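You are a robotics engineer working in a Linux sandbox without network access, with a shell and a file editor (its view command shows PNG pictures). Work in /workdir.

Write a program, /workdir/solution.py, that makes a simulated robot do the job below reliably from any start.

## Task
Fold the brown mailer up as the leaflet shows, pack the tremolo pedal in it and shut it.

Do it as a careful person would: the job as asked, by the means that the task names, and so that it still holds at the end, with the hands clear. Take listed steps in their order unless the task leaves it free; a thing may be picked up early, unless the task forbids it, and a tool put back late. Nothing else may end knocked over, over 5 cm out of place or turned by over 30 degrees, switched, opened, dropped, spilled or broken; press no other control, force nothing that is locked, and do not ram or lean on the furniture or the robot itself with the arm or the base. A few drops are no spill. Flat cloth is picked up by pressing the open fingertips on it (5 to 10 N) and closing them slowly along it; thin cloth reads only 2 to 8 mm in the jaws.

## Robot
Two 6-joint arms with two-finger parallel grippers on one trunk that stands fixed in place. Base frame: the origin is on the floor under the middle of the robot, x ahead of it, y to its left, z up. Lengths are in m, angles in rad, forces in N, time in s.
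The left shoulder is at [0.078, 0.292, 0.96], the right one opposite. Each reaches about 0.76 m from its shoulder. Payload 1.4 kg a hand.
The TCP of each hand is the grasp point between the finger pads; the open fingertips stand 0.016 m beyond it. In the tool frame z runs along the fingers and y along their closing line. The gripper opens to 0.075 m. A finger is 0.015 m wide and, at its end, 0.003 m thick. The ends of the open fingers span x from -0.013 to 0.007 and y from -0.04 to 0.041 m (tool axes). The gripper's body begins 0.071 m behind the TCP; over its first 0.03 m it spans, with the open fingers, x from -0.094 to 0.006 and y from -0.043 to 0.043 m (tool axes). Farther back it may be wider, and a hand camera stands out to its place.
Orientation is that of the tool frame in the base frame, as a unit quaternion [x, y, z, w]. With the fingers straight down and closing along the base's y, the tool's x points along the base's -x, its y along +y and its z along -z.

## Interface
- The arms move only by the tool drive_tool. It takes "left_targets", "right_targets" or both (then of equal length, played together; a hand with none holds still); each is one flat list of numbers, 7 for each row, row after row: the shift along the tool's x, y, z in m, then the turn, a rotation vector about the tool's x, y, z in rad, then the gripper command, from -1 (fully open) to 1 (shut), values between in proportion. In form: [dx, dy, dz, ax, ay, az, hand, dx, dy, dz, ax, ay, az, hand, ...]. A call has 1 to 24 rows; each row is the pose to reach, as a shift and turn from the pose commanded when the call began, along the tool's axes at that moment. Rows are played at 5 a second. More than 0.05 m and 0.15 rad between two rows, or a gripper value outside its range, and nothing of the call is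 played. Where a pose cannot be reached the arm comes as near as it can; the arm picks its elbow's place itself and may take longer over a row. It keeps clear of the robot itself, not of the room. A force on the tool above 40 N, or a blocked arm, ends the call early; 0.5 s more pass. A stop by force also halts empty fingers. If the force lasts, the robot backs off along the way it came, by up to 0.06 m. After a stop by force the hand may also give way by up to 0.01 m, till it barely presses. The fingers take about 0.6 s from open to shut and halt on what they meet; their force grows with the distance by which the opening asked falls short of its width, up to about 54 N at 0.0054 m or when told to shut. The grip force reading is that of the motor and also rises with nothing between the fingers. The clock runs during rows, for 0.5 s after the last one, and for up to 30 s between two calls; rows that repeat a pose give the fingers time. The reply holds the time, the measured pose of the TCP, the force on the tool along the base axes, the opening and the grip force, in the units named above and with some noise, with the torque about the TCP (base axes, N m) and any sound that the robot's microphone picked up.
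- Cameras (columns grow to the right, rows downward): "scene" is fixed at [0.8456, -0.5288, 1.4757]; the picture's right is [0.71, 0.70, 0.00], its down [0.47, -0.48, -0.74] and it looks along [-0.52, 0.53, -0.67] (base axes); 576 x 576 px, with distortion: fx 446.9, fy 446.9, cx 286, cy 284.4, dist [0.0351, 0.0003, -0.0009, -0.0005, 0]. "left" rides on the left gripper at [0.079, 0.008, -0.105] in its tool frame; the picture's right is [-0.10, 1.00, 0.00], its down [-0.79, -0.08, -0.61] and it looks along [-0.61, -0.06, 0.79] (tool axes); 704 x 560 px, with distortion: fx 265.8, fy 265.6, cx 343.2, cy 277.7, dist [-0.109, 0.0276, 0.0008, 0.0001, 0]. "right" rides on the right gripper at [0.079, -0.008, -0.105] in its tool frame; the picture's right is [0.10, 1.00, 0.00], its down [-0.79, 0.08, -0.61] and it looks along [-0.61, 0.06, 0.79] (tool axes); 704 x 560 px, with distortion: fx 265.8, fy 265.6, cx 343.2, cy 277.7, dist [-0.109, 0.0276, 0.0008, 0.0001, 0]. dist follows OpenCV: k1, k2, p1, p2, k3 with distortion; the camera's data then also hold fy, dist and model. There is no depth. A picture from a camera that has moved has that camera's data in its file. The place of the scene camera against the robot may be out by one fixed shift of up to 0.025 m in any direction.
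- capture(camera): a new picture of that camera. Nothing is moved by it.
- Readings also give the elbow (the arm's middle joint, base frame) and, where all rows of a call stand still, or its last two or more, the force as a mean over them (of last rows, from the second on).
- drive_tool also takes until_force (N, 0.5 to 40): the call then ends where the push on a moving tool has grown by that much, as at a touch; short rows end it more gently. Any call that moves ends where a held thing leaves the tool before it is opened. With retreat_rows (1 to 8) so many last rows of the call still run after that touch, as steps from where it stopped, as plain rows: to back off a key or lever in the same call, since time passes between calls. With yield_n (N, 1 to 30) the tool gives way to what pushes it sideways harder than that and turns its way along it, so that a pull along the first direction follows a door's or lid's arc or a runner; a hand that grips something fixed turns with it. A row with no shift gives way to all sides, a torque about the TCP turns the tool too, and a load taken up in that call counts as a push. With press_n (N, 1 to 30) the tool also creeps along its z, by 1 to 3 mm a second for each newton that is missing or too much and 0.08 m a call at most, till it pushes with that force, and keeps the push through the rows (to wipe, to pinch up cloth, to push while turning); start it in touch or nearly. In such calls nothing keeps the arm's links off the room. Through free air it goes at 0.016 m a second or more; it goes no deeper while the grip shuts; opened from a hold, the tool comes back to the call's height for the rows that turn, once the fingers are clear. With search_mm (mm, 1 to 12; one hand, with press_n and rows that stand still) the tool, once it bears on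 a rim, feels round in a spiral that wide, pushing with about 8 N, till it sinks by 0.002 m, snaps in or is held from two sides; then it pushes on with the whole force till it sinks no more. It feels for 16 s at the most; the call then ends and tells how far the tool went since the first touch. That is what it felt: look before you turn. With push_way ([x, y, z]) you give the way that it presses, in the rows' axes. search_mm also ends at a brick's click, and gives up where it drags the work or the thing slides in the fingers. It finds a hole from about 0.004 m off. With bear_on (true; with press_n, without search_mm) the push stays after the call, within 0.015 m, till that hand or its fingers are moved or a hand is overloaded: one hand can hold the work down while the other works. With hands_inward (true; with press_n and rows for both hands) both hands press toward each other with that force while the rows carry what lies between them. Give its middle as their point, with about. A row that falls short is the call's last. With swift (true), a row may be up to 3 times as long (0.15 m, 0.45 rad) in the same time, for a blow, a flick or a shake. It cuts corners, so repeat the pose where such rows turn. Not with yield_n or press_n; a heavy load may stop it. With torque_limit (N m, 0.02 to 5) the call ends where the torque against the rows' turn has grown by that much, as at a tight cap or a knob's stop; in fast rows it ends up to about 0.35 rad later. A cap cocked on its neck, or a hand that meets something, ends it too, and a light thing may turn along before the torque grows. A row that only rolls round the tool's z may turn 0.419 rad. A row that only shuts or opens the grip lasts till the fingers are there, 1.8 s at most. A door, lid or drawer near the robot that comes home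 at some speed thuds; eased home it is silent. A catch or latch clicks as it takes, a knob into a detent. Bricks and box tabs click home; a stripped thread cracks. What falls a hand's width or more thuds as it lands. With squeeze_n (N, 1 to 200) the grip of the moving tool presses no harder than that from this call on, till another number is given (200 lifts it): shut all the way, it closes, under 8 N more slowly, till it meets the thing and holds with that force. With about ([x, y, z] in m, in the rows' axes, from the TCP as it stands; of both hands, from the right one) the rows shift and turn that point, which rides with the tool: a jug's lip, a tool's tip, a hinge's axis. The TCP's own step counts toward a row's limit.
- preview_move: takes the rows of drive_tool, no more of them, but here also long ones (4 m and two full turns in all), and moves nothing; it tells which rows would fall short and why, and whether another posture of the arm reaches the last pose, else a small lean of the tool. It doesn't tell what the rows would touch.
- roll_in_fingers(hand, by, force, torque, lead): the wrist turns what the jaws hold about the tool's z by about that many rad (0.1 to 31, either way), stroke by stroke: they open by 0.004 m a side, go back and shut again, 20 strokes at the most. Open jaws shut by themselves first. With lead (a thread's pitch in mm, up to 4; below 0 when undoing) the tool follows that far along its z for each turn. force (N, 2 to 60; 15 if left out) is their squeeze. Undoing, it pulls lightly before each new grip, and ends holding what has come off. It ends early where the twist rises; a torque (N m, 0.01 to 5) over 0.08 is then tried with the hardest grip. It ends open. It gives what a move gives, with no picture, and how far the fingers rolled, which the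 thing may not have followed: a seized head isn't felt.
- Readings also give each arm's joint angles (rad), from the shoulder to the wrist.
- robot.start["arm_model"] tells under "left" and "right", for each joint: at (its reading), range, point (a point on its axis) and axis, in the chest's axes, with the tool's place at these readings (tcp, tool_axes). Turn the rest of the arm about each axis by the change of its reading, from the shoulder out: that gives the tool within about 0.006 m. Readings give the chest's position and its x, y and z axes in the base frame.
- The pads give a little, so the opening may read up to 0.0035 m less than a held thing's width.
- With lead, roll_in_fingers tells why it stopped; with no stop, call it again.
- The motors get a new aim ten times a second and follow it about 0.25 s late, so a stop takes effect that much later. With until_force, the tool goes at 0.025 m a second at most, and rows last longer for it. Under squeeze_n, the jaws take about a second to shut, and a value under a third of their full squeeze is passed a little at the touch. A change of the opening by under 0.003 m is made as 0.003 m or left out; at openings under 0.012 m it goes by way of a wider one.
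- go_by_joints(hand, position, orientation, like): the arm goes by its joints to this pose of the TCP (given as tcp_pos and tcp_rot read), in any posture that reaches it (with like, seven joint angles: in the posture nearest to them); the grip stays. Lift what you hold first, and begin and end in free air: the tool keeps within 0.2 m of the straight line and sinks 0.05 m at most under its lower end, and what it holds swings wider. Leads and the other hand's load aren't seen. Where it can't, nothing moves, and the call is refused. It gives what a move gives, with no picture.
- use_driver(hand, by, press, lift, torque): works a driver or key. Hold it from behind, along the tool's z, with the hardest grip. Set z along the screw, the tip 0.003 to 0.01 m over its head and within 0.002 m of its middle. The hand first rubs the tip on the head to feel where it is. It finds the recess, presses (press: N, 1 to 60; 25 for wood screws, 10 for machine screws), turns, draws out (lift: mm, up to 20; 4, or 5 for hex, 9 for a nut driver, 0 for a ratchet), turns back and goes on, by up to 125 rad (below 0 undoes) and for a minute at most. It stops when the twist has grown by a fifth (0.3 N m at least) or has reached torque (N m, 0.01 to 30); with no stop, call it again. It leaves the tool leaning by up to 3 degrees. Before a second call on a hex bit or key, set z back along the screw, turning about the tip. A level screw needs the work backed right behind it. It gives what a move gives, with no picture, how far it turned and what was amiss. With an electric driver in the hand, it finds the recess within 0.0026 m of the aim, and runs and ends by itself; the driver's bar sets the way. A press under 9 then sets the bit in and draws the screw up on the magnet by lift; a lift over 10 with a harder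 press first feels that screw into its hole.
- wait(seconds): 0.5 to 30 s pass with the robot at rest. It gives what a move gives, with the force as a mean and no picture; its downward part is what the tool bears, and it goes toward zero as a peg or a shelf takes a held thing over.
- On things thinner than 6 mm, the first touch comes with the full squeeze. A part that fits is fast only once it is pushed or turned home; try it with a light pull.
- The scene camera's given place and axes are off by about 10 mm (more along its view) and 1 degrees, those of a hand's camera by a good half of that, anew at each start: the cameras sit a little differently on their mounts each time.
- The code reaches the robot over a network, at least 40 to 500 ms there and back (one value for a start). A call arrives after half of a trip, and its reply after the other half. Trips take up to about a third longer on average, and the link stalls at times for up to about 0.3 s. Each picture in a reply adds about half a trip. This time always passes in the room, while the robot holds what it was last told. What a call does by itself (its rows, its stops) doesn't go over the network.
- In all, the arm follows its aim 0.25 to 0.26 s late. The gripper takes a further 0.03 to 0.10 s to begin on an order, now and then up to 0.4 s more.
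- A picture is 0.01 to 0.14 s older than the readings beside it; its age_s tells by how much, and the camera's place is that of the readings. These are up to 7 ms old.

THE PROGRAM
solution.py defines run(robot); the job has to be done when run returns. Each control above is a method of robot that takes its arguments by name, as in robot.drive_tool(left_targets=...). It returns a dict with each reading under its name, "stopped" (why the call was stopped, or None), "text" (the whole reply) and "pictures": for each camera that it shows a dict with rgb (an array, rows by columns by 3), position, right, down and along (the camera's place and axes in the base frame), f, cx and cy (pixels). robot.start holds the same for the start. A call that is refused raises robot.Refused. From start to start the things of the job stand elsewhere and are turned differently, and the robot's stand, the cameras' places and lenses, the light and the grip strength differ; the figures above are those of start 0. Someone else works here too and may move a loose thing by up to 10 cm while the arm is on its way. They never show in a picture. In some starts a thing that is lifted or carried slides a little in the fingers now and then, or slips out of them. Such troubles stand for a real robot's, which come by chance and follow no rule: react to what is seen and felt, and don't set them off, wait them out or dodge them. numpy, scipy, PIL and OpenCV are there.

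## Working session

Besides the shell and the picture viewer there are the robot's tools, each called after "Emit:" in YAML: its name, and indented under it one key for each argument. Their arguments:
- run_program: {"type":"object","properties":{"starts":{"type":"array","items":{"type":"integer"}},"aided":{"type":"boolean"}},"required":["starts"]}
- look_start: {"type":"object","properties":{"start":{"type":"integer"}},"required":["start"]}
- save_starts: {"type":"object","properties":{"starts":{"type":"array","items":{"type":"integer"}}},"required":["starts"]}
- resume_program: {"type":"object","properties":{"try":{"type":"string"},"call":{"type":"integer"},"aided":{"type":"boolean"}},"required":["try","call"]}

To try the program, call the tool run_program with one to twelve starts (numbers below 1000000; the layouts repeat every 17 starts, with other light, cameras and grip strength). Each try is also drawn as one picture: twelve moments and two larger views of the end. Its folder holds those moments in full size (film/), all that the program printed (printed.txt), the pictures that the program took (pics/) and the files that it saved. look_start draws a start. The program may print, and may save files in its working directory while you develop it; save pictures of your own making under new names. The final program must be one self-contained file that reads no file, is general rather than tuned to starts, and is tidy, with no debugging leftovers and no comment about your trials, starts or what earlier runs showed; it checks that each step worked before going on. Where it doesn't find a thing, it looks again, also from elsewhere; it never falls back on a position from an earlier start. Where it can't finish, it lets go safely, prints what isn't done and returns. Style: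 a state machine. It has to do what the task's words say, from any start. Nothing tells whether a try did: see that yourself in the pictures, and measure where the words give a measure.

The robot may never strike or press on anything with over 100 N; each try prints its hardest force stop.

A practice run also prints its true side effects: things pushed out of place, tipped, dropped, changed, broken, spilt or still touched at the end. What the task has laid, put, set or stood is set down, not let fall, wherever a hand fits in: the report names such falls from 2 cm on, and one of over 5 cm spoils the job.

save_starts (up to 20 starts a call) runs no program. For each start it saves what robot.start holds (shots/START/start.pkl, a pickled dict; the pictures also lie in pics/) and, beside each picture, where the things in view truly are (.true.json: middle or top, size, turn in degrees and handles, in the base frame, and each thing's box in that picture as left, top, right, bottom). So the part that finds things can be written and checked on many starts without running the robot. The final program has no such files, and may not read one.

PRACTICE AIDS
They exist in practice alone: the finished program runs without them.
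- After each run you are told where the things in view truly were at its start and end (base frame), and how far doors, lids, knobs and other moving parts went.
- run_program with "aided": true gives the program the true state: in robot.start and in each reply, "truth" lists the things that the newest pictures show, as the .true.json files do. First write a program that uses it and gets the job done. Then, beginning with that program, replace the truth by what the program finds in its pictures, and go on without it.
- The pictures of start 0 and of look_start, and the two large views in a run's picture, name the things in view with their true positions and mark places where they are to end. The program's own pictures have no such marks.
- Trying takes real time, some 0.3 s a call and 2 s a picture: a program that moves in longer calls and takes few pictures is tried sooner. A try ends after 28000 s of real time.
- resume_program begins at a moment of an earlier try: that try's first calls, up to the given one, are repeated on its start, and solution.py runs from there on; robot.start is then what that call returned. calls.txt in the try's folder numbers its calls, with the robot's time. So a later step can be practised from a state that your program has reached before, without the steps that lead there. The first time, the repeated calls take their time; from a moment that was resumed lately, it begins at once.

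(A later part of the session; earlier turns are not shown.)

```bash
cd /workdir; cat dev/src/b_sight.py dev/src/b_teyes.py
```

```text
# ---------------------------------------------------------------- pictures

CARD_WARMTH, PEDAL_WARMTH = 0.47, 0.8       # log(red / blue) over that of the table


class Picture:
    """A picture reduced to the warmth of its colours, blank where it is dark or shows the robot."""

    def __init__(self, data, place, play, robot_parts):
        self.data, self.place = data, place
        self.play = np.repeat([play[0], np.radians(play[1])], 3)        # how far the camera may be off
        rgb = cv2.GaussianBlur(data["rgb"].astype(np.float32), (0, 0), 0.7) + 4
        hidden = np.zeros(rgb.shape[:2], np.uint8)
        for part in robot_parts:
            if apply(inverse(place), part)[:, 2].min() > 15:
                hull = cv2.convexHull(self.project(part).astype(np.int32))
                cv2.fillConvexPoly(hidden, hull, 1)
                cv2.polylines(hidden, [hull], True, 1, 7)
        warmth, light = np.log(rgb[..., 0] / rgb[..., 2]), rgb.mean(2)
        self.known = (hidden == 0) & (light > 0.27 * np.percentile(light, 90))
        values = warmth[self.known] if self.known.any() else np.zeros(1)
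        self.warmth = warmth - np.median(values[values < np.percentile(values, 8) + 0.07])
        self.maps = {}

    def project(self, points, place=None):
        p = apply(inverse(self.place if place is None else place), points)
        x, y = np.moveaxis(np.clip(p[..., :2] / np.maximum(p[..., 2:], 1e-3), -2.6, 2.6), -1, 0)
        k1, k2, p1, p2, k3 = self.data["dist"]
        r2 = x * x + y * y
        gain = 1 + r2 * (k1 + r2 * (k2 + r2 * k3))
        return np.stack([self.data["f"] * (x * gain + 2 * p1 * x * y + p2 * (r2 + 2 * x * x)) + self.data["cx"],
                         self.data["fy"] * (y * gain + p1 * (r2 + 2 * y * y) + 2 * p2 * x * y) + self.data["cy"]], -1)

    def likeness(self, thing):
        """1 where a pixel has the thing's colour, -1 where it has not, 0 where that can't be told."""
        if thing not in self.maps:
            self.maps[thing] = (np.clip(thing.colour(self.warmth), -1, 1) * self.known).astype(np.float32)
        return self.maps[thing]

    def sample(self, thing, pixels):
        return map_coordinates(self.likeness(thing), [pixels[..., 1], pixels[..., 0]], order=1)


def camera_place(data):
    return pose(np.array(data["position"]) * 1000,
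                nearest_rotation(np.array([data["right"], data["down"], data["along"]], float).T))


# ---------------------------------------------------------------- finding things by their outlines

class Thing:
    """Flat faces on the table. A state is a dict with x, y, turn and the angles of its creases."""

    def __init__(self, outlines, thickness, face_poses, colour):
        self.face_poses, self.colour = face_poses, colour
        self.faces, self.spans, first = {}, [], 0
        for key, outline in outlines.items():
            rim = []
            for corner, side in zip(outline, np.roll(outline, -1, 0) - outline):
                length = np.linalg.norm(side)
                count = int(length / 5) + 1
                rim += [[(*corner + side * t / count, thickness / 2), (*side / length, 0), (0, 0, thickness / 2)]
                        for t in range(count)]
            self.faces[key] = np.array(rim)
            self.spans.append(slice(first, first + len(rim)))
            first += len(rim)

    def rim(self, state):
        """Points round all faces in the base frame, the way along at each, and half the thickness across."""
        T = state_pose(state)
        poses = self.face_poses(state)
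        rims = []
        for key, rim in self.faces.items():
            P = T @ poses[key]
            rims.append(rim @ P[:3, :3].T + [P[:3, 3], (0, 0, 0), (0, 0, 0)])
        return np.concatenate(rims).transpose(1, 0, 2)

    def cover(self, picture, rims, place=None):
        """The pixels that faces with these rims cover."""
        mask = np.zeros(picture.known.shape, np.uint8)
        for rim in rims:
            pixels = np.round(picture.project(rim, place) * 8).astype(np.int32)
            for span in self.spans:
                cv2.fillPoly(mask, [pixels[span]], 1, shift=3)
        return mask


def state_pose(state):
    return flat_pose(state["x"], state["y"], state["turn"])


def pose_state(T):
    return {"x": T[0, 3], "y": T[1, 3], "turn": heading(T)}


def block(size):
    """A block with the pedal's colour, its length along y."""
    outlines, poses = {}, {}
    for axis, R in enumerate((ry(90), rx(90), np.eye(3))):
        for sign in (-1, 1):
            outlines[axis, sign] = np.array([(1, 1), (-1, 1), (-1, -1), (1, -1)]) * np.abs(R.T @ size)[:2] / 2
            poses[axis, sign] = pose(np.array(size) / 2 * (sign * np.eye(3)[axis] + [0, 0, 1]), R)
    thing = Thing(outlines, 0, lambda state: poses, lambda warmth: (warmth - PEDAL_WARMTH) / 0.25)
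    thing.size = size
    return thing


MAILER = Thing({key: panel.outline for key, panel in PANELS.items()}, CARD, panel_poses,
               lambda warmth: (2 * warmth / CARD_WARMTH - 1) * (warmth < PEDAL_WARMTH))
PEDAL = block((44, 94, 32))


def overlap(pictures, thing, state):
    """For each picture, how many more of the pixels that the thing would cover have its colour than not."""
    points = thing.rim(state)[:1]
    return np.array([picture.likeness(thing)[thing.cover(picture, points) > 0].sum() for picture in pictures])


def climb(pictures, thing, state, spread):
    """Change the state, by steps that begin as large as spread, till the thing covers its colour best."""
    weights = 1 / (500.0 + np.array([thing.cover(picture, thing.rim(state)[:1]).sum() for picture in pictures]))
    best = overlap(pictures, thing, state) @ weights
    for scale in (1, 1, 0.5, 0.5, 0.25):
        for key, step in spread.items():
            for sign in (1, -1):
                for _ in range(3):
                    trial = {**state, key: state.get(key, 0) + sign * scale * step}
                    score = overlap(pictures, thing, trial) @ weights
                    if score < best + 2e-4:
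                        break
                    state, best = trial, score
    return state


def sweep(pictures, thing, state, reach, turns):
    """Likely states within reach of the given one, the best first."""
    points = thing.rim({**state, "x": 0, "y": 0, "turn": 0})[0] - [0, 0, TABLE_Z]
    points = np.concatenate([(0.7 * points[span] + 0.3 * points[span].mean(0))[::6] for span in thing.spans])
    steps = np.arange(-reach, reach + 1, 15)
    places = np.array([(state["x"] + a, state["y"] + b, TABLE_Z) for a in steps for b in steps])
    found = []
    for turn in state["turn"] + np.array(turns):
        cloud = places[:, None] + points @ rz(turn).T
        scores = sum(picture.sample(thing, picture.project(cloud)).mean(1) for picture in pictures)
        x, y, _ = places[scores.argmax()]
        found.append((scores.max(), {**state, "x": x, "y": y, "turn": turn}))
    return [state for _, state in sorted(found, key=lambda item: -item[0])]


def match_edges(picture, place, thing, rim, reach):
    """Pair points of the thing's silhouette with the nearest edges in the picture."""
    points, along, across = rim
    cover = thing.cover(picture, (points + across, points - across), place)
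    middle = picture.project(points, place)
    normals = (picture.project(points + along, place) - middle)[:, ::-1] * [1, -1]
    normals /= np.linalg.norm(normals, axis=1)[:, None] + 1e-12
    sides = np.sign(np.sum((picture.project(points + across, place) - middle) * normals, 1))
    index, sides, normals = np.tile(np.arange(len(points)), 2), np.r_[sides, -sides][:, None], np.r_[normals, -normals]
    pixels = picture.project(points[index] + sides * across[index], place)

    def beside(offsets):
        return pixels[:, None] + np.array(offsets)[:, None] * normals[:, None]

    probes = beside([-2, 2, 4])
    covered = map_coordinates(cover, [probes[..., 1], probes[..., 0]], order=0, cval=1)
    keep = (covered == [1, 0, 0]).all(1)
    index, sides, normals, pixels = index[keep], sides[keep], normals[keep], pixels[keep]
    offsets = np.arange(-reach - 2, reach + 2.6, 0.5)
    values = picture.sample(thing, beside(offsets))
    before, after, offsets = values[:, 4:-5], values[:, 5:-4], offsets[4:-5]
    edges = (before > 0) & (after <= 0) & (values[:, :-9] > 0.3) & (values[:, 9:] < -0.3)
    offsets = np.where(edges, offsets + 0.5 * before / np.maximum(before - after, 1e-6), np.inf)
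    offsets = offsets[np.arange(len(offsets)), np.abs(offsets).argmin(1)]
    hit = np.isfinite(offsets)
    missed = ~hit & (np.abs(picture.sample(thing, beside([-3, 3]))) > 0.5).all(1)
    return index[hit], sides[hit], normals[hit], pixels[hit] + offsets[hit, None] * normals[hit], missed.sum()


def nudged(place, change):
    return place @ pose(change[:3], rotation(change[3:]))


@dataclass
class Sighting:
    state: dict
    places: list            # of the cameras
    covariance: np.ndarray  # of the free parts of the state, then of those places
    hits: int               # points of the silhouette that lie on an edge
    share: float            # their share among those that could be told

    def good(self, hits=60, share=0.7):
        return self.hits >= hits and self.share >= share


def fit(pictures, thing, state, spread):
    """Lay the silhouette on the edges, by changing what spread names and the places of the cameras."""
    scales = np.concatenate([list(spread.values()), *[picture.play for picture in pictures]])

    def unpack(x):
        x = x * scales
        return ({**state, **{key: state.get(key, 0) + change for key, change in zip(spread, x)}},
                [nudged(picture.place, change) for picture, change in zip(pictures, x[len(spread):].reshape(-1, 6))])

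    def gaps(x):
        trial, places = unpack(x)
        points, _, across = thing.rim(trial)
        return np.concatenate([np.sum((picture.project(points[index] + sides * across[index], place) - edges) * normals, 1)
                               for picture, place, (index, sides, normals, edges, _) in zip(pictures, places, matches)])

    x = np.zeros(len(scales))
    for reach in (16, 12, 8, 5, 4, 3, 3):
        trial, places = unpack(x)
        matches = [match_edges(picture, place, thing, thing.rim(trial), reach) for picture, place in zip(pictures, places)]
        gap = gaps(x)
        J = np.array([(gaps(x + change) - gap) / 1e-3 for change in np.eye(len(x)) * 1e-3]).T
        change = np.zeros(len(x))
        for _ in range(6):
            weights = 2.5 / reach ** 2 / (1 + ((gap + J @ change) / (0.3 * reach)) ** 2)
            information = J.T @ (J * weights[:, None]) + np.eye(len(x))
            change = -np.linalg.solve(information, J.T @ (weights * gap) + x)
        x += change
    hits = int(np.sum(np.abs(gaps(x)) < 2))
    return Sighting(*unpack(x), np.linalg.inv(information) * np.outer(scales, scales), hits,
                    hits / (1 + len(gap) + sum(match[-1] for match in matches)))
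# ---------------------------------------------------------------- keeping track of the mailer and the pedal

TABLE = flat_pose(0, 0, 0)
FLAT_PLACE = flat_pose(385, 60, 10)     # where both hands reach all parts of the flat blank
VIEWS = [((0, -170, 130), tilt(15)), ((-10, -135, 95), tilt(52)), ((-50, -135, 100), tilt(30, -32, 20)),
         ((-50, -130, 100), tilt(5, -25, 70)), ((-30, -135, 95), tilt(38, -10, 100, -15)),
         ((-20, -140, 110), tilt(42, 0, 145, -40)), ((50, -135, 115), tilt(12, -5, 130)),
         ((20, -135, 120), tilt(10, 0, 80)), ((30, -140, 110), tilt(35, 8, 25))]
PEDAL_VIEWS = [(470, -150, 130), (400, -230, 150), (490, -230, 170)]
PLACE_SPREAD = {"x": 8, "y": 8, "turn": 3}


def gap(A, B):
    """How far two frames on the table are apart, in mm and in degrees."""
    T = inverse(A) @ B
    return np.hypot(*T[:2, 3]), abs(heading(T))


def best_of(sightings):
    return max(sightings, key=lambda sighting: sighting.hits * sighting.share)


class Eyes(Body):
    """Calibrates arms and cameras on the flat blank, and keeps track of the mailer and the pedal."""

    def __init__(self, robot):
        super().__init__(robot)
        self.scene_place = camera_place(robot.start["pictures"]["scene"])
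        self.given = [arm.mount for arm in self.arms.values()] + [self.scene_place]
        self.mailer = {**pose_state(FLAT_PLACE), **dict.fromkeys(CREASES, 0.0)}
        self.locked = set()
        self.pedal = {"x": 540, "y": -100, "turn": 0}

    def picture(self, arm=None, play=(1.0, 0.25)):
        """A picture by that hand's camera, or else by the scene camera."""
        name = arm.name if arm else "scene"
        data = self.call("capture", camera=name)["pictures"][name]
        return Picture(data, arm.true_tool(arm.q) @ arm.mount if arm else self.scene_place, play,
                       [part for each in self.arms.values() for part in each.parts()])

    def register(self, picture, state):
        """Find the flat blank in one picture, and the camera's place against it."""
        def refine(guess):
            guess = climb([picture], MAILER, guess, {"x": 16, "y": 16, "turn": 6})
            return fit([picture], MAILER, guess, {})

        sighting = refine(state)
        if not sighting.good(120, 0.8):
            sighting = best_of([sighting, *map(refine, sweep([picture], MAILER, state, 195, range(0, 360, 15))[:4])])
        return sighting if sighting.good(100, 0.75) else None

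    def calibrate(self, views):
        """Look at the flat blank from several poses, and work out how arms and cameras differ from their readings."""
        self.box, self.side = FLAT_PLACE, RIGHT
        flip = np.diag([1, -1, 1])
        seen = []
        for p, R in views:
            self.move([Way(p, R, 0)], [Way(flip @ p, flip @ R @ flip, 0)], step=35, turn=7.5, settle=2)
            for arm in [*self.arms.values(), None][:3 if all(view[0] for view in seen) else 2]:
                sighting = self.register(self.picture(arm, (15, 3)), self.mailer)
                if sighting:
                    self.mailer = sighting.state
                    noise = sighting.covariance + np.diag(np.repeat([0.6, 0.003], 3) ** 2)
                    seen.append((arm, arm and arm.q, inverse(state_pose(sighting.state)) @ sighting.places[0],
                                 np.linalg.inv(np.linalg.cholesky(noise))))
        if min(sum(view[0] is arm for view in seen) for arm in self.arms.values()) < 0.6 * len(views):
            raise Hitch("the flat mailer was not seen well enough")
        self.adjust(seen)

    def adjust(self, seen):
        """Fit the corrections of arms and cameras, and the blank's place, to these views of it."""
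        arm_scales = np.r_[[0.04] * 6, 0, 0.001, 0.003, 0.005, 0.005, 0.002, 3, 3, 3, 6, 6, 12, 0.01, 0.01, 0.01]
        scales = np.r_[arm_scales, arm_scales, 15, 15, 20, 0.02, 0.02, 0.02, 200, 200, 50]
        start = self.mailer

        def misfits(x):
            x = x * scales
            for arm, mount, own in zip(self.arms.values(), self.given, x[:42].reshape(2, -1)):
                arm.offset, arm.sag, arm.stand, arm.mount = own[:6], own[6:12], pose(own[12:15]), nudged(mount, own[15:])
            self.scene_place = nudged(self.given[2], x[42:48])
            self.mailer = {**start, **{key: start[key] + change for key, change in zip(PLACE_SPREAD, x[48:])}}
            result = []
            for arm, q, place, weight in seen:
                T = inverse(state_pose(self.mailer) @ place) @ (arm.true_tool(q) @ arm.mount if arm else self.scene_place)
                result.append(weight @ np.r_[T[:3, 3], rotation_vector(T[:3, :3])])
            return np.array(result)

        def softened(x):
            misfit = misfits(x)
            return np.r_[(misfit / (1 + np.sum(misfit ** 2, 1, keepdims=True) / 20) ** 0.25).ravel(), x]

        self.misfit = np.linalg.norm(misfits(least_squares(softened, np.zeros(len(scales)), max_nfev=8).x), axis=1)
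        for arm in self.arms.values():
            arm.stay()
        self.box = state_pose(self.mailer)
        if np.mean(self.misfit > 7) > 0.12:
            raise Hitch("the views of the mailer don't agree")

    def look(self, expected=None):
        """Measure the mailer's place and creases. Those in expected have been worked on, and should now stand so."""
        expected = expected or {}
        spread = {**PLACE_SPREAD, **{key: 8 if key in expected else 2.5 for key in CREASES if key not in self.locked}}

        def refine(guess):
            guess = climb(pictures, MAILER, guess, {**PLACE_SPREAD, **dict.fromkeys(expected, 12)})
            return fit(pictures, MAILER, guess, spread)

        free = [arm for arm in self.arms.values() if not arm.row.force.any()]
        pictures = [self.picture(arm) for arm in [*free, None][:2]]
        before = {**self.mailer, **pose_state(self.box)}
        guesses = [{**before, **expected}, before]
        sighting = refine(guesses[0])
        if not sighting.good(100, 0.8):
            pictures += [self.picture()] if len(free) == 2 else []
            guesses += sweep(pictures, MAILER, guesses[0], 120, range(-60, 61, 15))[:2]
            sighting = best_of(map(refine, guesses))
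        if not sighting.good(80, 0.6):
            raise Hitch("the mailer was not found")
        self.mailer, self.box, self.sighting = sighting.state, state_pose(sighting.state), sighting

    def spot_pedal(self, pictures):
        """Whether these pictures show the pedal on the table; its place is noted."""
        def refine(guess):
            return fit(pictures, PEDAL, climb(pictures, PEDAL, guess, {"x": 8, "y": 8, "turn": 10}), PLACE_SPREAD)

        sighting = refine(self.pedal)
        if not sighting.good(30, 0.75):
            sighting = best_of([sighting, *map(refine, sweep(pictures, PEDAL, self.pedal, 240, range(0, 180, 20))[:3])])
        self.pedal_sighting = sighting
        if sighting.good(25, 0.6):
            self.pedal = sighting.state
        return sighting.good(25, 0.6)

    def find_pedal(self):
        """Look for the pedal from one place after another; gives the picture that shows it."""
        self.box, self.side = TABLE, RIGHT
        for p in PEDAL_VIEWS:
            self.move([Way(p, tilt(5, -10), OPEN)], settle=1)
            picture = self.picture(self.work)
            if self.spot_pedal([picture]) or self.spot_pedal([picture, self.picture()]):
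                return picture
        raise Hitch("the pedal was not found")
```

```bash
cd /workdir; cat dev/src/c_handling.py dev/src/d_folding.py
```

```text
# ---------------------------------------------------------------- moving the pedal and the flat blank

GRIP = np.array([0, 0, 19])     # of the fingertips, in the pedal's frame
PACKING_LEANS = (32, 40, 22, 12)


def slant(R):
    """The way up and back along the fingers, for each mm of height."""
    return np.r_[-R[:2, 2] / max(-R[2, 2], 0.95), 1]


def in_the_way(pedal):
    """Whether the pedal lies where the mailer is folded."""
    corners = apply(state_pose(pedal), [(x, y, 0) for x in (-22, 22) for y in (-47, 47)])
    return corners[:, 0].min() < 555 or corners[:, 1].max() > -90


class Handling(Eyes):
    """Takes and sets down the pedal, and slides the flat blank."""

    def __init__(self, robot):
        super().__init__(robot)
        self.taken_from = None      # the pedal's frame and the hand's lean in it, while it is held

    def rest(self):
        """Take the free hands to the sides of the mailer."""
        self.box = state_pose(self.mailer)
        hold = [] if self.hold.row.force.any() else [Way([0, 175, 115], tilt(-12))]
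        self.move([Way([0, -175, 115], tilt(12))], hold, settle=1)

    def choose_grasp(self):
        """The pedal's frame, either way round, with the hand's lean along it and across it that suits the arm best."""
        def merit(grasp):
            frame, along, across = grasp
            R = tilt(along, across, 90)
            room = min(self.arms[RIGHT].room_at(frame @ pose(GRIP + height * slant(R), R)) for height in (0, 70))
            return min(room, 12) - 0.4 * abs(across) - 0.05 * abs(along - 32) - 3 * (along not in PACKING_LEANS)

        return max(((state_pose(self.pedal) @ pose(R=rz(flip)), along, across) for flip in (0, 180)
                    for along in (*PACKING_LEANS, 48, 0) for across in (0, -10, 10, -18, 18)), key=merit)

    def take_pedal(self):
        """Pick the pedal up by its long sides; tells whether it is held in a way that suits the box."""
        self.side = RIGHT
        for _ in range(4):
            self.box, along, across = self.choose_grasp()
            R, seen = tilt(along, across, 90), state_pose(self.pedal)
            self.move([Way(GRIP + 70 * slant(R), R, 72)], settle=1)
            if not self.spot_pedal([self.picture(self.work)]):
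                raise Hitch("the pedal is no longer where it was seen")
            if np.all(np.array(gap(seen, state_pose(self.pedal))) < 12):
                break
        else:
            raise Hitch("the pedal does not lie still")
        self.box = state_pose(self.pedal) @ inverse(seen) @ self.box
        self.move([Way(GRIP + 45 * slant(R), R)])
        self.move([Way(GRIP)], step=6, until_force=15)
        self.move([Way(width=0), Way(), Way()])
        self.taken_from = self.box, along
        self.carry([Way(GRIP + [0, 0, 18], force=[0, 0, 1.5])], step=10)
        return along in PACKING_LEANS and not across

    def carry(self, ways, **options):
        self.move(ways, **options)
        if not 38 < self.work.opening < 49:
            self.taken_from = None
            raise Hitch("the pedal is not in the hand")

    def put_pedal(self, frame, along):
        self.box, R = frame, tilt(along, 0, 90)
        self.carry([Way(GRIP + [0, 0, 18], R)], step=18)
        self.carry([Way(GRIP, force=[0, 0, -1])], step=6, settle=1)
        self.taken_from, self.pedal = None, pose_state(frame)
        self.move([Way(width=68, force=[0, 0, 0]), Way(), Way(), Way(GRIP + 70 * slant(R))], step=15)

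    def park_pedal(self, picture):
        """Set the held pedal on bare table beside the work, with its length toward the right shoulder."""
        footprint = [(x, y, 0) for x in range(-45, 46, 10) for y in range(-60, 61, 10)]

        def cost(frame):
            pixels = picture.project(apply(frame, footprint))
            taken = (picture.sample(MAILER, pixels) > -0.5) & (picture.sample(PEDAL, pixels) < 0)
            return 600 * taken.mean() + np.hypot(frame[0, 3] - 620, frame[1, 3] + 175)

        frame = min((flat_pose(x, y, -78) for x in (610, 620, 630) for y in range(-205, -124, 10)), key=cost)
        self.put_pedal(frame, max(self.taken_from[1], 32))

    def slide_blank(self):
        """Press on the flat blank with both hands, and slide it to the place where it is folded."""
        start, end = self.box, FLAT_PLACE
        distance, turn = gap(start, end)
        count = int((distance + 3 * turn) / 14) + 2
        turn = heading(inverse(start) @ end)
        path = [flat_pose(*(start[:2, 3] + t * (end[:2, 3] - start[:2, 3])), heading(start) + t * turn)
                for t in np.linspace(0, 1, count)]

        def track(point):
            return np.array([apply(inverse(TABLE) @ frame, [*point, CARD]) for frame in path])

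        def options(side):
            """Points to press on, with the hand's lean and the room in its joints."""
            for point in ((25, 115), (30, 162), (25, 50), (75, 100), (150, 50)):
                points = track(np.array(point) * [1, side])
                for R in (tilt(-side * 8, 0, -side * 70), tilt(-side * 22, -12, -side * 90)):
                    room = min(self.arms[side].room_at(TABLE @ pose(p, R)) for p in points[[0, count // 2, -1]])
                    yield points, R, min(room, (points[:, 0].min() - 220) / 3)

        def merit(pair):
            (right, _, right_room), (left, _, left_room) = pair
            return (min(right_room, left_room, 20) + min((left - right)[:, 1].min() - 180, 0) / 3
                    + np.linalg.norm(left[0] - right[0]) / 100)

        pair = [option[:2] for option in max(product(options(RIGHT), options(LEFT)), key=merit)]
        self.box, self.side = TABLE, RIGHT
        self.move(*[[Way(points[0] + [0, 0, 70], R, 0)] for points, R in pair])
        self.move(*[[Way(points[0] + [0, 0, 3]), Way(points[0], force=[0, 0, -7])] for points, _ in pair], step=15)
        self.move(*[[Way(p) for p in points] for points, _ in pair], settle=2)
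        self.move(*[[Way(force=[0, 0, 0]), Way(points[-1] + [0, 0, 70])] for points, _ in pair], step=15)
        self.mailer.update(pose_state(end))
# ---------------------------------------------------------------- folding

FOLD_PLACE = {RIGHT: flat_pose(400, 78, 8), LEFT: flat_pose(420, 20, 0)}    # where each side is best reached


def on_wall(end, angle, v, radius=45.0, off=3.0):
    """A point beside the outer face of the front (end -1) or the back (end 1) wall."""
    a = np.radians(angle)
    return np.array([end * (WALL_U + radius * np.cos(a) + off * np.sin(a)), v,
                     CARD / 2 + radius * np.sin(a) - off * np.cos(a)])


def square_to_wall(end, angle, push, along=0.0):
    """A force that folds that wall, with a part toward its crease."""
    a = np.radians(angle)
    return [-end * (push * np.sin(a) + along * np.cos(a)), 0, push * np.cos(a) - along * np.sin(a)]


def straddle(lid, lean, tuck, push, along, depth=28.0):
    """One fingertip on the lid, at that depth from the tuck's crease; the other holds the tuck at its angle."""
    a, off = np.radians([lid, lid - lean])
    out, normal = np.array([-np.sin(a), 0, np.cos(a)]), np.array([np.cos(a), 0, np.sin(a)])
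    width = 44 if tuck is None else depth * (np.sin(off) + np.cos(off) * np.tan(np.radians(180 - tuck) - off)) + 3
    return Way([WALL_U, -22, HEIGHT + CARD / 2] + (LID_END - WALL_END - depth) * out + 2 * normal,
               ry(-lean) @ tilt(30 - lean / 5, 0, 90), width, -push * normal - along * out, finger=-1)


def require(condition, complaint):
    if not condition:
        raise Hitch(complaint)


class Folding(Handling):
    """The strokes that fold the card. One hand works, the other holds the mailer down."""

    def __init__(self, robot):
        super().__init__(robot)
        self.packed = False

    def press(self, u, v, R, force):
        self.move(hold=[Way([u, v, 0] + min(80, self.where(self.hold)[2]) * slant(R), R, 0), Way([u, v, CARD + 3]),
                        Way(force=[0, 0, -force])], step=15)

    def let_go(self, height=80):
        T = self.to_box(self.hold.row.goal)
        self.move(hold=[Way(force=[0, 0, 0]), Way(T[:3, 3] + height * slant(T[:3, :3]))])

    def hold_front(self):
        """Pinch the front wall, which sets it upright, and press the box down by it."""
        if self.hold.row.force.any():
            return
        lean, z, width, force = (45, 42, 26, 18) if self.packed else (41, 35, 44, 22)
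        R, p = tilt(-lean, 0, -90), np.array([-WALL_U, 34, z])
        self.move(hold=[Way(p + (110 - z) * slant(R), R, width)])
        self.move(hold=[Way(p)], step=12)
        self.move(hold=[Way(width=0), Way(), Way(), Way(force=[0, 0, -force])])
        require(1 < self.hold.opening < 6, "the front wall is not between the fingers")
        self.mailer["front"] = 90
        self.look()

    def release_front(self):
        if self.hold.row.force.any():
            self.move(hold=[Way(force=[0, 0, 0]), Way(width=22), Way()])
            self.let_go(60)
            self.move(hold=[Way([-30, 165, 110])])

    def drag_box(self, target):
        """Slide the box by its pinched front wall."""
        held = self.to_box(self.hold.row.goal)
        self.move(hold=[Way(force=[0, 0, -2])])
        self.box = target
        self.mailer.update(pose_state(target))
        self.move(hold=[Way(held[:3, 3], held[:3, :3])], step=10, turn=3)

    def get_under(self, place, direction=0):
        """Lift a flat flap by friction on its edge, and roll the fingertip's other corner under it."""
        frame = rz(direction)

        def corner(inward, z, R=None, force=None):
            return Way(np.r_[place, 0] + frame @ [0, inward, z], R if R is None else frame @ R, 40,
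                       force and frame @ force, finger=-1, x=-6)

        self.move([corner(-6, 30, tilt(8, 2, turn=8)), corner(-6, 6)])
        self.move([corner(-6, -6)], step=5, settle=1)
        table = self.where(self.work, -1, -6)[2] + 0.6
        z = table + 8
        self.move([corner(0, table, force=[0, 2, -6]), *[corner(0, table, force=[0, 5.5, -6])] * 2,
                   corner(0, table, force=[0, 5.5, 0]), corner(0.5, z, force=[0, 5.5, 1]),
                   corner(1, z, tilt(10, -26, turn=8)), corner(1, z, tilt(28, -26), [0, 4.5, 1]),
                   corner(1, z, tilt(48, -25, turn=-3), [0, 3.5, 1])], step=4, turn=6)
        return table

    def lift_wing(self):
        """Bend a wing up a little, which lets the fingers in under the lid."""
        def under(angle, force):
            a = np.radians(angle)
            return Way([142, -WING_V - 30 * np.cos(a), 2 + 30 * np.sin(a)], force=force, finger=-1)

        self.press(85, 10, tilt(-52, 0, 180, 35), 28)
        table = self.get_under([137.5, -116.6], -32)
        self.move([Way([141, -104, table + 8], tilt(52, -22, turn=-15), force=[0, 2, 0], finger=-1),
                   under(35, [0, 2, 2]), under(58, [0, 2, 1]), Way(), Way(), under(25, [0, 0, 0]),
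                   Way([138, -135, 14], finger=-1), Way([120, -160, 60])], step=6)
        self.let_go()

    def raise_back(self):
        """Fold lid and back wall over together, far enough that they spring back to upright."""
        def under(angle, push=2.8, R=None, v=-56, radius=84, along=0):
            return Way(on_wall(1, angle, v, radius, 5), R, None, square_to_wall(1, angle, push, along))

        self.press(-20, 42, tilt(-52, 0, 180, 35), 28)
        self.move([Way([122, -140, 25], tilt(54, -8, turn=-42), 0)])
        self.move([Way([126, -128, 7]), Way([134, -100, 6]), Way([133, -84, 6], tilt(56, -8, turn=-30), force=[0, 0, 1.5]),
                   under(12, 2.5, tilt(62, -5, turn=-18), -78), under(24, 2.8, tilt(70, 0, turn=-8), -70),
                   under(36, 2.8, tilt(68, 4), -60)], step=8)
        self.move([under(48, R=tilt(60, 8)), under(60, R=tilt(54, 12)), under(75), under(90), under(105, R=tilt(54, 5)),
                   under(120, 3.4, tilt(54, -5), radius=72), under(136, 3.8, tilt(54, -12), radius=68, along=2.5)], step=10)
        self.move(hold=[Way([-20, 46, 6], force=[0, 0, 0]), Way([-36, 84, 8]), Way([-36, 84, 3], force=[0, 0, -12])], step=15)
        self.move([under(144, 8, radius=68, along=3), under(153, 12, radius=68, along=4)], step=8)
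        self.call("wait", seconds=8)
        self.move([under(135, 2, radius=70), under(115, 1, tilt(54, 5)), under(90, 0, tilt(54, 15)), under(74, 0),
                   Way([85, -150, 100], tilt(45, 0, turn=-20)), Way([10, -190, 130], tilt(12))])
        self.move(hold=[Way(force=[0, 0, 0]), Way([-30, 110, 60])])

    def lift_front(self):
        """Tip the blank back by its lid, pinch the front wall as it rises, and fold it up against the table."""
        back = self.mailer["back"]

        def on_lid(angle):
            return Way(on_wall(1, angle, 15, 180, -4))

        def pinch(angle, shift=0, width=None, force=None, radius=42):
            return Way(on_wall(-1, angle, -42, radius, 0) + [shift, 0, 0], ry(angle - 90) @ tilt(40, 0, 90), width, force)

        self.move(work=[Way([-60, -150, 110], tilt(30, 0, 90)), pinch(50, -9, 36, radius=85)],
                  hold=[Way([-10, 110, 180], tilt(-20, -15, -90), 0), on_lid(back + 12)])
        self.move(hold=[on_lid(back - 21)], step=8, settle=1)
        self.move([pinch(45, -9), pinch(45, -9, 12), Way()], step=8)
        self.move(hold=[on_lid(back + 12), Way([-10, 130, 180])], step=12)
        self.move([pinch(45, -9, 0), Way(), pinch(48, -9, force=[0, 0, -7])], step=8)
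        require(1 < self.work.opening < 6, "the front wall was missed")
        self.move([pinch(angle) for angle in (60, 75, 90, 103)], step=8)
        self.move([pinch(85), pinch(62, force=[0, 0, -1])], step=8)
        self.box = FOLD_PLACE[RIGHT] @ pose([-12, 0, 0])
        self.mailer.update(pose_state(FOLD_PLACE[RIGHT]))
        self.move([pinch(60), pinch(58, force=[0, 0, 0]), pinch(58, width=36), pinch(58, radius=85),
                   Way([-70, -120, 100])], step=8, turn=3)

    def raise_front(self):
        """Fold the front wall over, far enough that it springs back to upright."""
        def under(angle, push=4.8, R=None, along=0):
            return Way(on_wall(-1, angle, -37, 49, 4), R, None, square_to_wall(-1, angle, push, along))

        self.move(hold=[Way([0, 70, 100], tilt(-19, -18, -90))])
        self.press(28, 38, tilt(-19, -18, -90), 24)
        self.move([Way([-102, -75, 90], tilt(50, 0, 130, -56), 0)])
        self.move([Way([-102, -45, 65]), under(30, 0)], [Way(R=tilt(-19, -6, -90))], step=10)
        self.move([under(45, 0, tilt(54, 0, 140, -58)), under(60, 3), under(75, R=tilt(60, 0, 145, -54)), under(90),
                   under(105, R=tilt(60, 0, 155, -44)), under(120), under(128, along=2)], step=7)
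        self.move(hold=[Way(force=[0, 0, -12])])
        self.move([under(144, 6, tilt(60, 0, 160, -38), along=3), under(153, 10, along=4)], step=4)
        self.call("wait", seconds=8)
        self.move([under(135, 2), under(115, 1), under(90, 0), under(72, 0), Way([-85, -60, 80])])
        self.move(hold=[Way(R=tilt(-15, -17, -90))])
        self.let_go()

    def flatten_wing(self):
        """Push the wing that served to lift the lid back out of the hand's way."""
        self.move([Way([-5, -150, 110], tilt(55, 0, 0, -14), 0)])
        self.move([Way([-5, -106, 110]), Way([40, -108, 110]), Way([66, -100, 110]), Way(), Way(),
                   Way([30, -112, 110]), Way([0, -160, 100])], step=12)

    def fold_ear(self, end):
        def round_crease(angle, R=None, radius=30, z=18):
            a = np.radians(angle)
            return Way([end * (WALL_U + 1 - radius * np.sin(a)), -EAR_V - radius * np.cos(a), z], R)

        behind = end * (WALL_U + 28 + 36 / np.tan(np.radians(self.mailer["back" if end > 0 else "front"])))
        if end > 0:
            first, last = tilt(55, -6, 0, -8), tilt(58, -8, 0, -18)
            self.move([Way([0, -160, 70], first, 0), Way([behind - 8, -140, 30])])
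        else:
            first, last = tilt(38, -22, 90), tilt(38, -4, 90)
            self.move([Way([0, -150, 80], first, 0), Way([behind, -140, 60])])
        self.move([Way([behind, -108, 20]), round_crease(-25), round_crease(5), round_crease(30), round_crease(50, first, 32),
                   round_crease(75, last, 33), round_crease(100, radius=33)], step=8, settle=1)
        self.move([round_crease(70), round_crease(40, None, 50, 30), Way([0, -150, 60])])

    def set_ears(self):
        """Spread both ears nearly flat against their walls, so that they spring back to a right angle."""
        self.move([Way([0, -140, 40], tilt(38, 0, 90), 44)])
        self.move([Way([0, -118, 14]), Way([0, -90, 14]), Way([0, -75, 14], width=50), Way([0, -62, 13], width=60),
                   Way([0, -56, 12], width=68), Way([0, -54, 12], width=75)], step=8, settle=12)
        self.move([Way([0, -62, 14], width=50), Way([0, -85, 14], width=40), Way([0, -120, 20]), Way([0, -170, 90])], step=10)

    def raise_side(self):
        """Pinch the inner wall and break all three creases of the side by it."""
        def on_inner(outer, inner, back=-28, **rest):
            a, b = np.radians([outer, inner])
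            reach = OUTER_V + HEIGHT * np.cos(a) + 38 * np.cos(b)
            return Way([-12, -reach, CARD / 2 + HEIGHT * np.sin(a) + 38 * np.sin(b)], tilt(min(60, 90 - inner), back), **rest)

        table = self.get_under([-12, -SIDE_END])
        self.move([Way([-12, 16 - SIDE_END, table + 9], force=[0, 1, 0], finger=-1, x=-6)], step=4)
        self.move([on_inner(3, 25, -25, force=[0, 0, 0], finger=-1), Way(width=0, finger=-1), Way(), Way(), Way()], step=8)
        require(1 < self.work.opening < 6, "the side was missed")
        self.move([on_inner(2, 30, -25, force=[0, 7, 0]), on_inner(2, 45), on_inner(2, 65), on_inner(2, 78)], step=8)
        self.move([on_inner(0, inner, force=[0, -6, -8]) for inner in (82, 100, 113)], step=8)
        self.move([on_inner(outer, inner, force=[0, 0, 0]) for outer, inner in ((15, 108), (35, 105), (60, 105))], step=8)
        self.move([on_inner(33, 90), Way(width=30), Way([-12, -140, 115]), Way([-12, -185, 110], tilt(20, -28))])

    def square_back(self):
        """Push the lid forward, so that the back wall stands upright for the side to lock."""
        behind = WALL_U + 20 + 152 / np.tan(np.radians(self.mailer["back"] - 5))
        self.move([Way([20, -180, 150], tilt(55, 0, 0, -14), 0), Way([behind, -135, 155]), Way([behind, -52, 152])])
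        self.move([Way([90, -52, 160]), Way([42, -52, 165]), Way(), Way()], step=10)
        self.move([Way([75, -54, 168]), Way([75, -135, 170]), Way([0, -215, 110], tilt(45, -20))], step=15)

    def roll_side(self):
        """Roll the side over the ears, and press its tab into the slot."""
        def inner(v, z, lean, width):
            return Way([-3, v, z], tilt(lean, -32), width, finger=1)

        self.move([Way([-3, -185, 40], tilt(55, -32), 0), Way([-3, -150, 14]), Way([-3, -125, 15]), Way([-3, -100, 28]),
                   Way([-3, -85, 32], force=[0, 2, 0]), Way(), Way([-3, -150, 35], force=[0, 0, 0])], step=12)
        self.move([inner(-150, 78, 62, 58), inner(-110, 78, 62, 58), inner(-88, 78, 62, 58), inner(-66, 74, 56, 52),
                   inner(-52, 67, 44, 49), inner(-44, 58, 33, 49), inner(-41, 45, 15, 46), inner(-44, 30, 3, 41),
                   inner(-51, 20, 0, 34)], step=9)
        self.clicked = False
        self.move([inner(-60, 14, 0, 25), inner(-68, 14, 0, 17), Way([-3, -80.3, 16], width=8), Way(), Way(), Way()], step=8)
        for z, push in ((13, 10), (10, 18), (8, 24), (6, 28)):
            done = self.clicked
            self.move([Way([-3, -80.3, z], force=[0, 0, -push])], settle=1)
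            if done:
                break
        self.move([Way(force=[0, 0, -2])])
        self.move([Way(width=26, force=[0, 0, 0]), Way([-20, -80, 75]), Way([-20, -170, 110], tilt(0, -32))])

    def lower_pedal(self):
        """Carry the held pedal over the side wall and set it on the box's floor."""
        self.box, R = state_pose(self.mailer), tilt(self.taken_from[1], 0, 90)
        self.carry([Way([-5, -190, 40], R)], step=18)
        self.carry([Way([-5, -150, 103]), Way([-4, 0, 103])], step=18)
        self.carry([Way([-3, 0, 60]), Way([-3, 0, 20], force=[0, 0, -1])], step=8, settle=1)
        self.taken_from, self.pedal = None, pose_state(self.box)
        self.move([Way(width=51, force=[0, 0, 0]), Way(), Way(), Way(np.array([-3, 0, 20]) + 80 * slant(R))], step=10)

    def fold_wing(self):
        def behind(angle, R=None, push=2.5, radius=36):
            a = np.radians(angle)
            normal = np.array([np.cos(a), -np.sin(a), 0])
            return Way([WALL_U - radius * np.sin(a), -WING_V - radius * np.cos(a), 108] + 4 * normal, R, None, -push * normal)

        self.move([Way([20, -175, 125], tilt(62, 0, 90, -5), 0), Way([68, -150, 115]), behind(-30, push=0)])
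        self.move([behind(0, push=0), behind(30), behind(60), behind(90, tilt(64, 0, 100, -20)), behind(120),
                   behind(135, tilt(66, 0, 115, -34))], step=8)
        self.move([behind(160), behind(190, push=4), *[Way()] * 4, behind(140, push=0), behind(105, push=0),
                   behind(75, push=0), Way([-10, -170, 120], tilt(55, 0, 100, -20))], step=12)

    def bend_tuck(self):
        """Pinch the tuck flap and start its crease."""
        def pinch(angle, width=None, radius=28, v=-40, back=0):
            a = np.radians(angle)
            return Way([WALL_U + back - radius * np.sin(a), v, LID_END - WALL_U + CARD / 2 + radius * np.cos(a)],
                       ry(-angle) @ tilt(42, 0, 90), width)

        self.move([Way([30, -120, 225], tilt(42, 0, 90), 40), pinch(0, radius=70, v=-75), pinch(0)], step=15)
        self.move([pinch(0, 0), Way(), Way()])
        require(1 < self.work.opening < 6, "the tuck flap was missed")
        self.move([pinch(25), pinch(50, back=5), pinch(72, back=18)], step=8)
        self.move([pinch(45), pinch(45, 30), pinch(42, radius=72, v=-60)], step=10)

    def fold_tuck(self):
        """Fold the tuck flap down, and keep it so with the fingers astride the lid's edge."""
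        corner = np.array([WALL_U, -22, LID_END - WALL_U + CARD / 2])

        def on_edge(angle, push):
            a = np.radians(angle)
            return Way(corner + [18 - 52 * np.sin(a), 0, 1 + 52 * np.cos(a)], ry(-70) @ tilt(36, 0, 90), 20,
                       [0, 0, -push], finger=1)

        def on_face(angle, lean, width):
            a = np.radians(angle)
            out, normal = np.array([-np.sin(a), 0, np.cos(a)]), np.array([np.cos(a), 0, np.sin(a)])
            return Way(corner + 38 * out + 3 * normal, ry(-lean) @ tilt(30, 0, 90), width, -5 * normal, finger=1)

        self.move([Way(corner + [-25, -15, 65], ry(-60) @ tilt(36, 0, 90), 20, finger=1), on_edge(25, 0), on_edge(40, 0)], step=15)
        self.move([on_edge(55, 2), on_edge(70, 4), on_edge(85, 4.5), on_face(100, 55, 30), on_face(112, 30, 45),
                   on_face(124, 5, 44), straddle(0, 0, 130, 0, 5)], step=8)

    def close_lid(self):
        self.move([straddle(3, 0, 130, 1, 6), straddle(20, 12, 130, 3, 6), straddle(40, 22, 126, 3, 4),
                   straddle(56, 32, 120, 3.5, 2.5), straddle(66, 26, 113, 4, 1)], step=8)
        self.move([straddle(73, 0, None, 4, 0), straddle(82, -8, None, 4, 0), straddle(90, -8, None, 8, 0),
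                   straddle(90, -8, None, 16, 0)], step=8)
        self.move([straddle(90, -8, None, 0, 0), Way([-20, -60, 140])])
```

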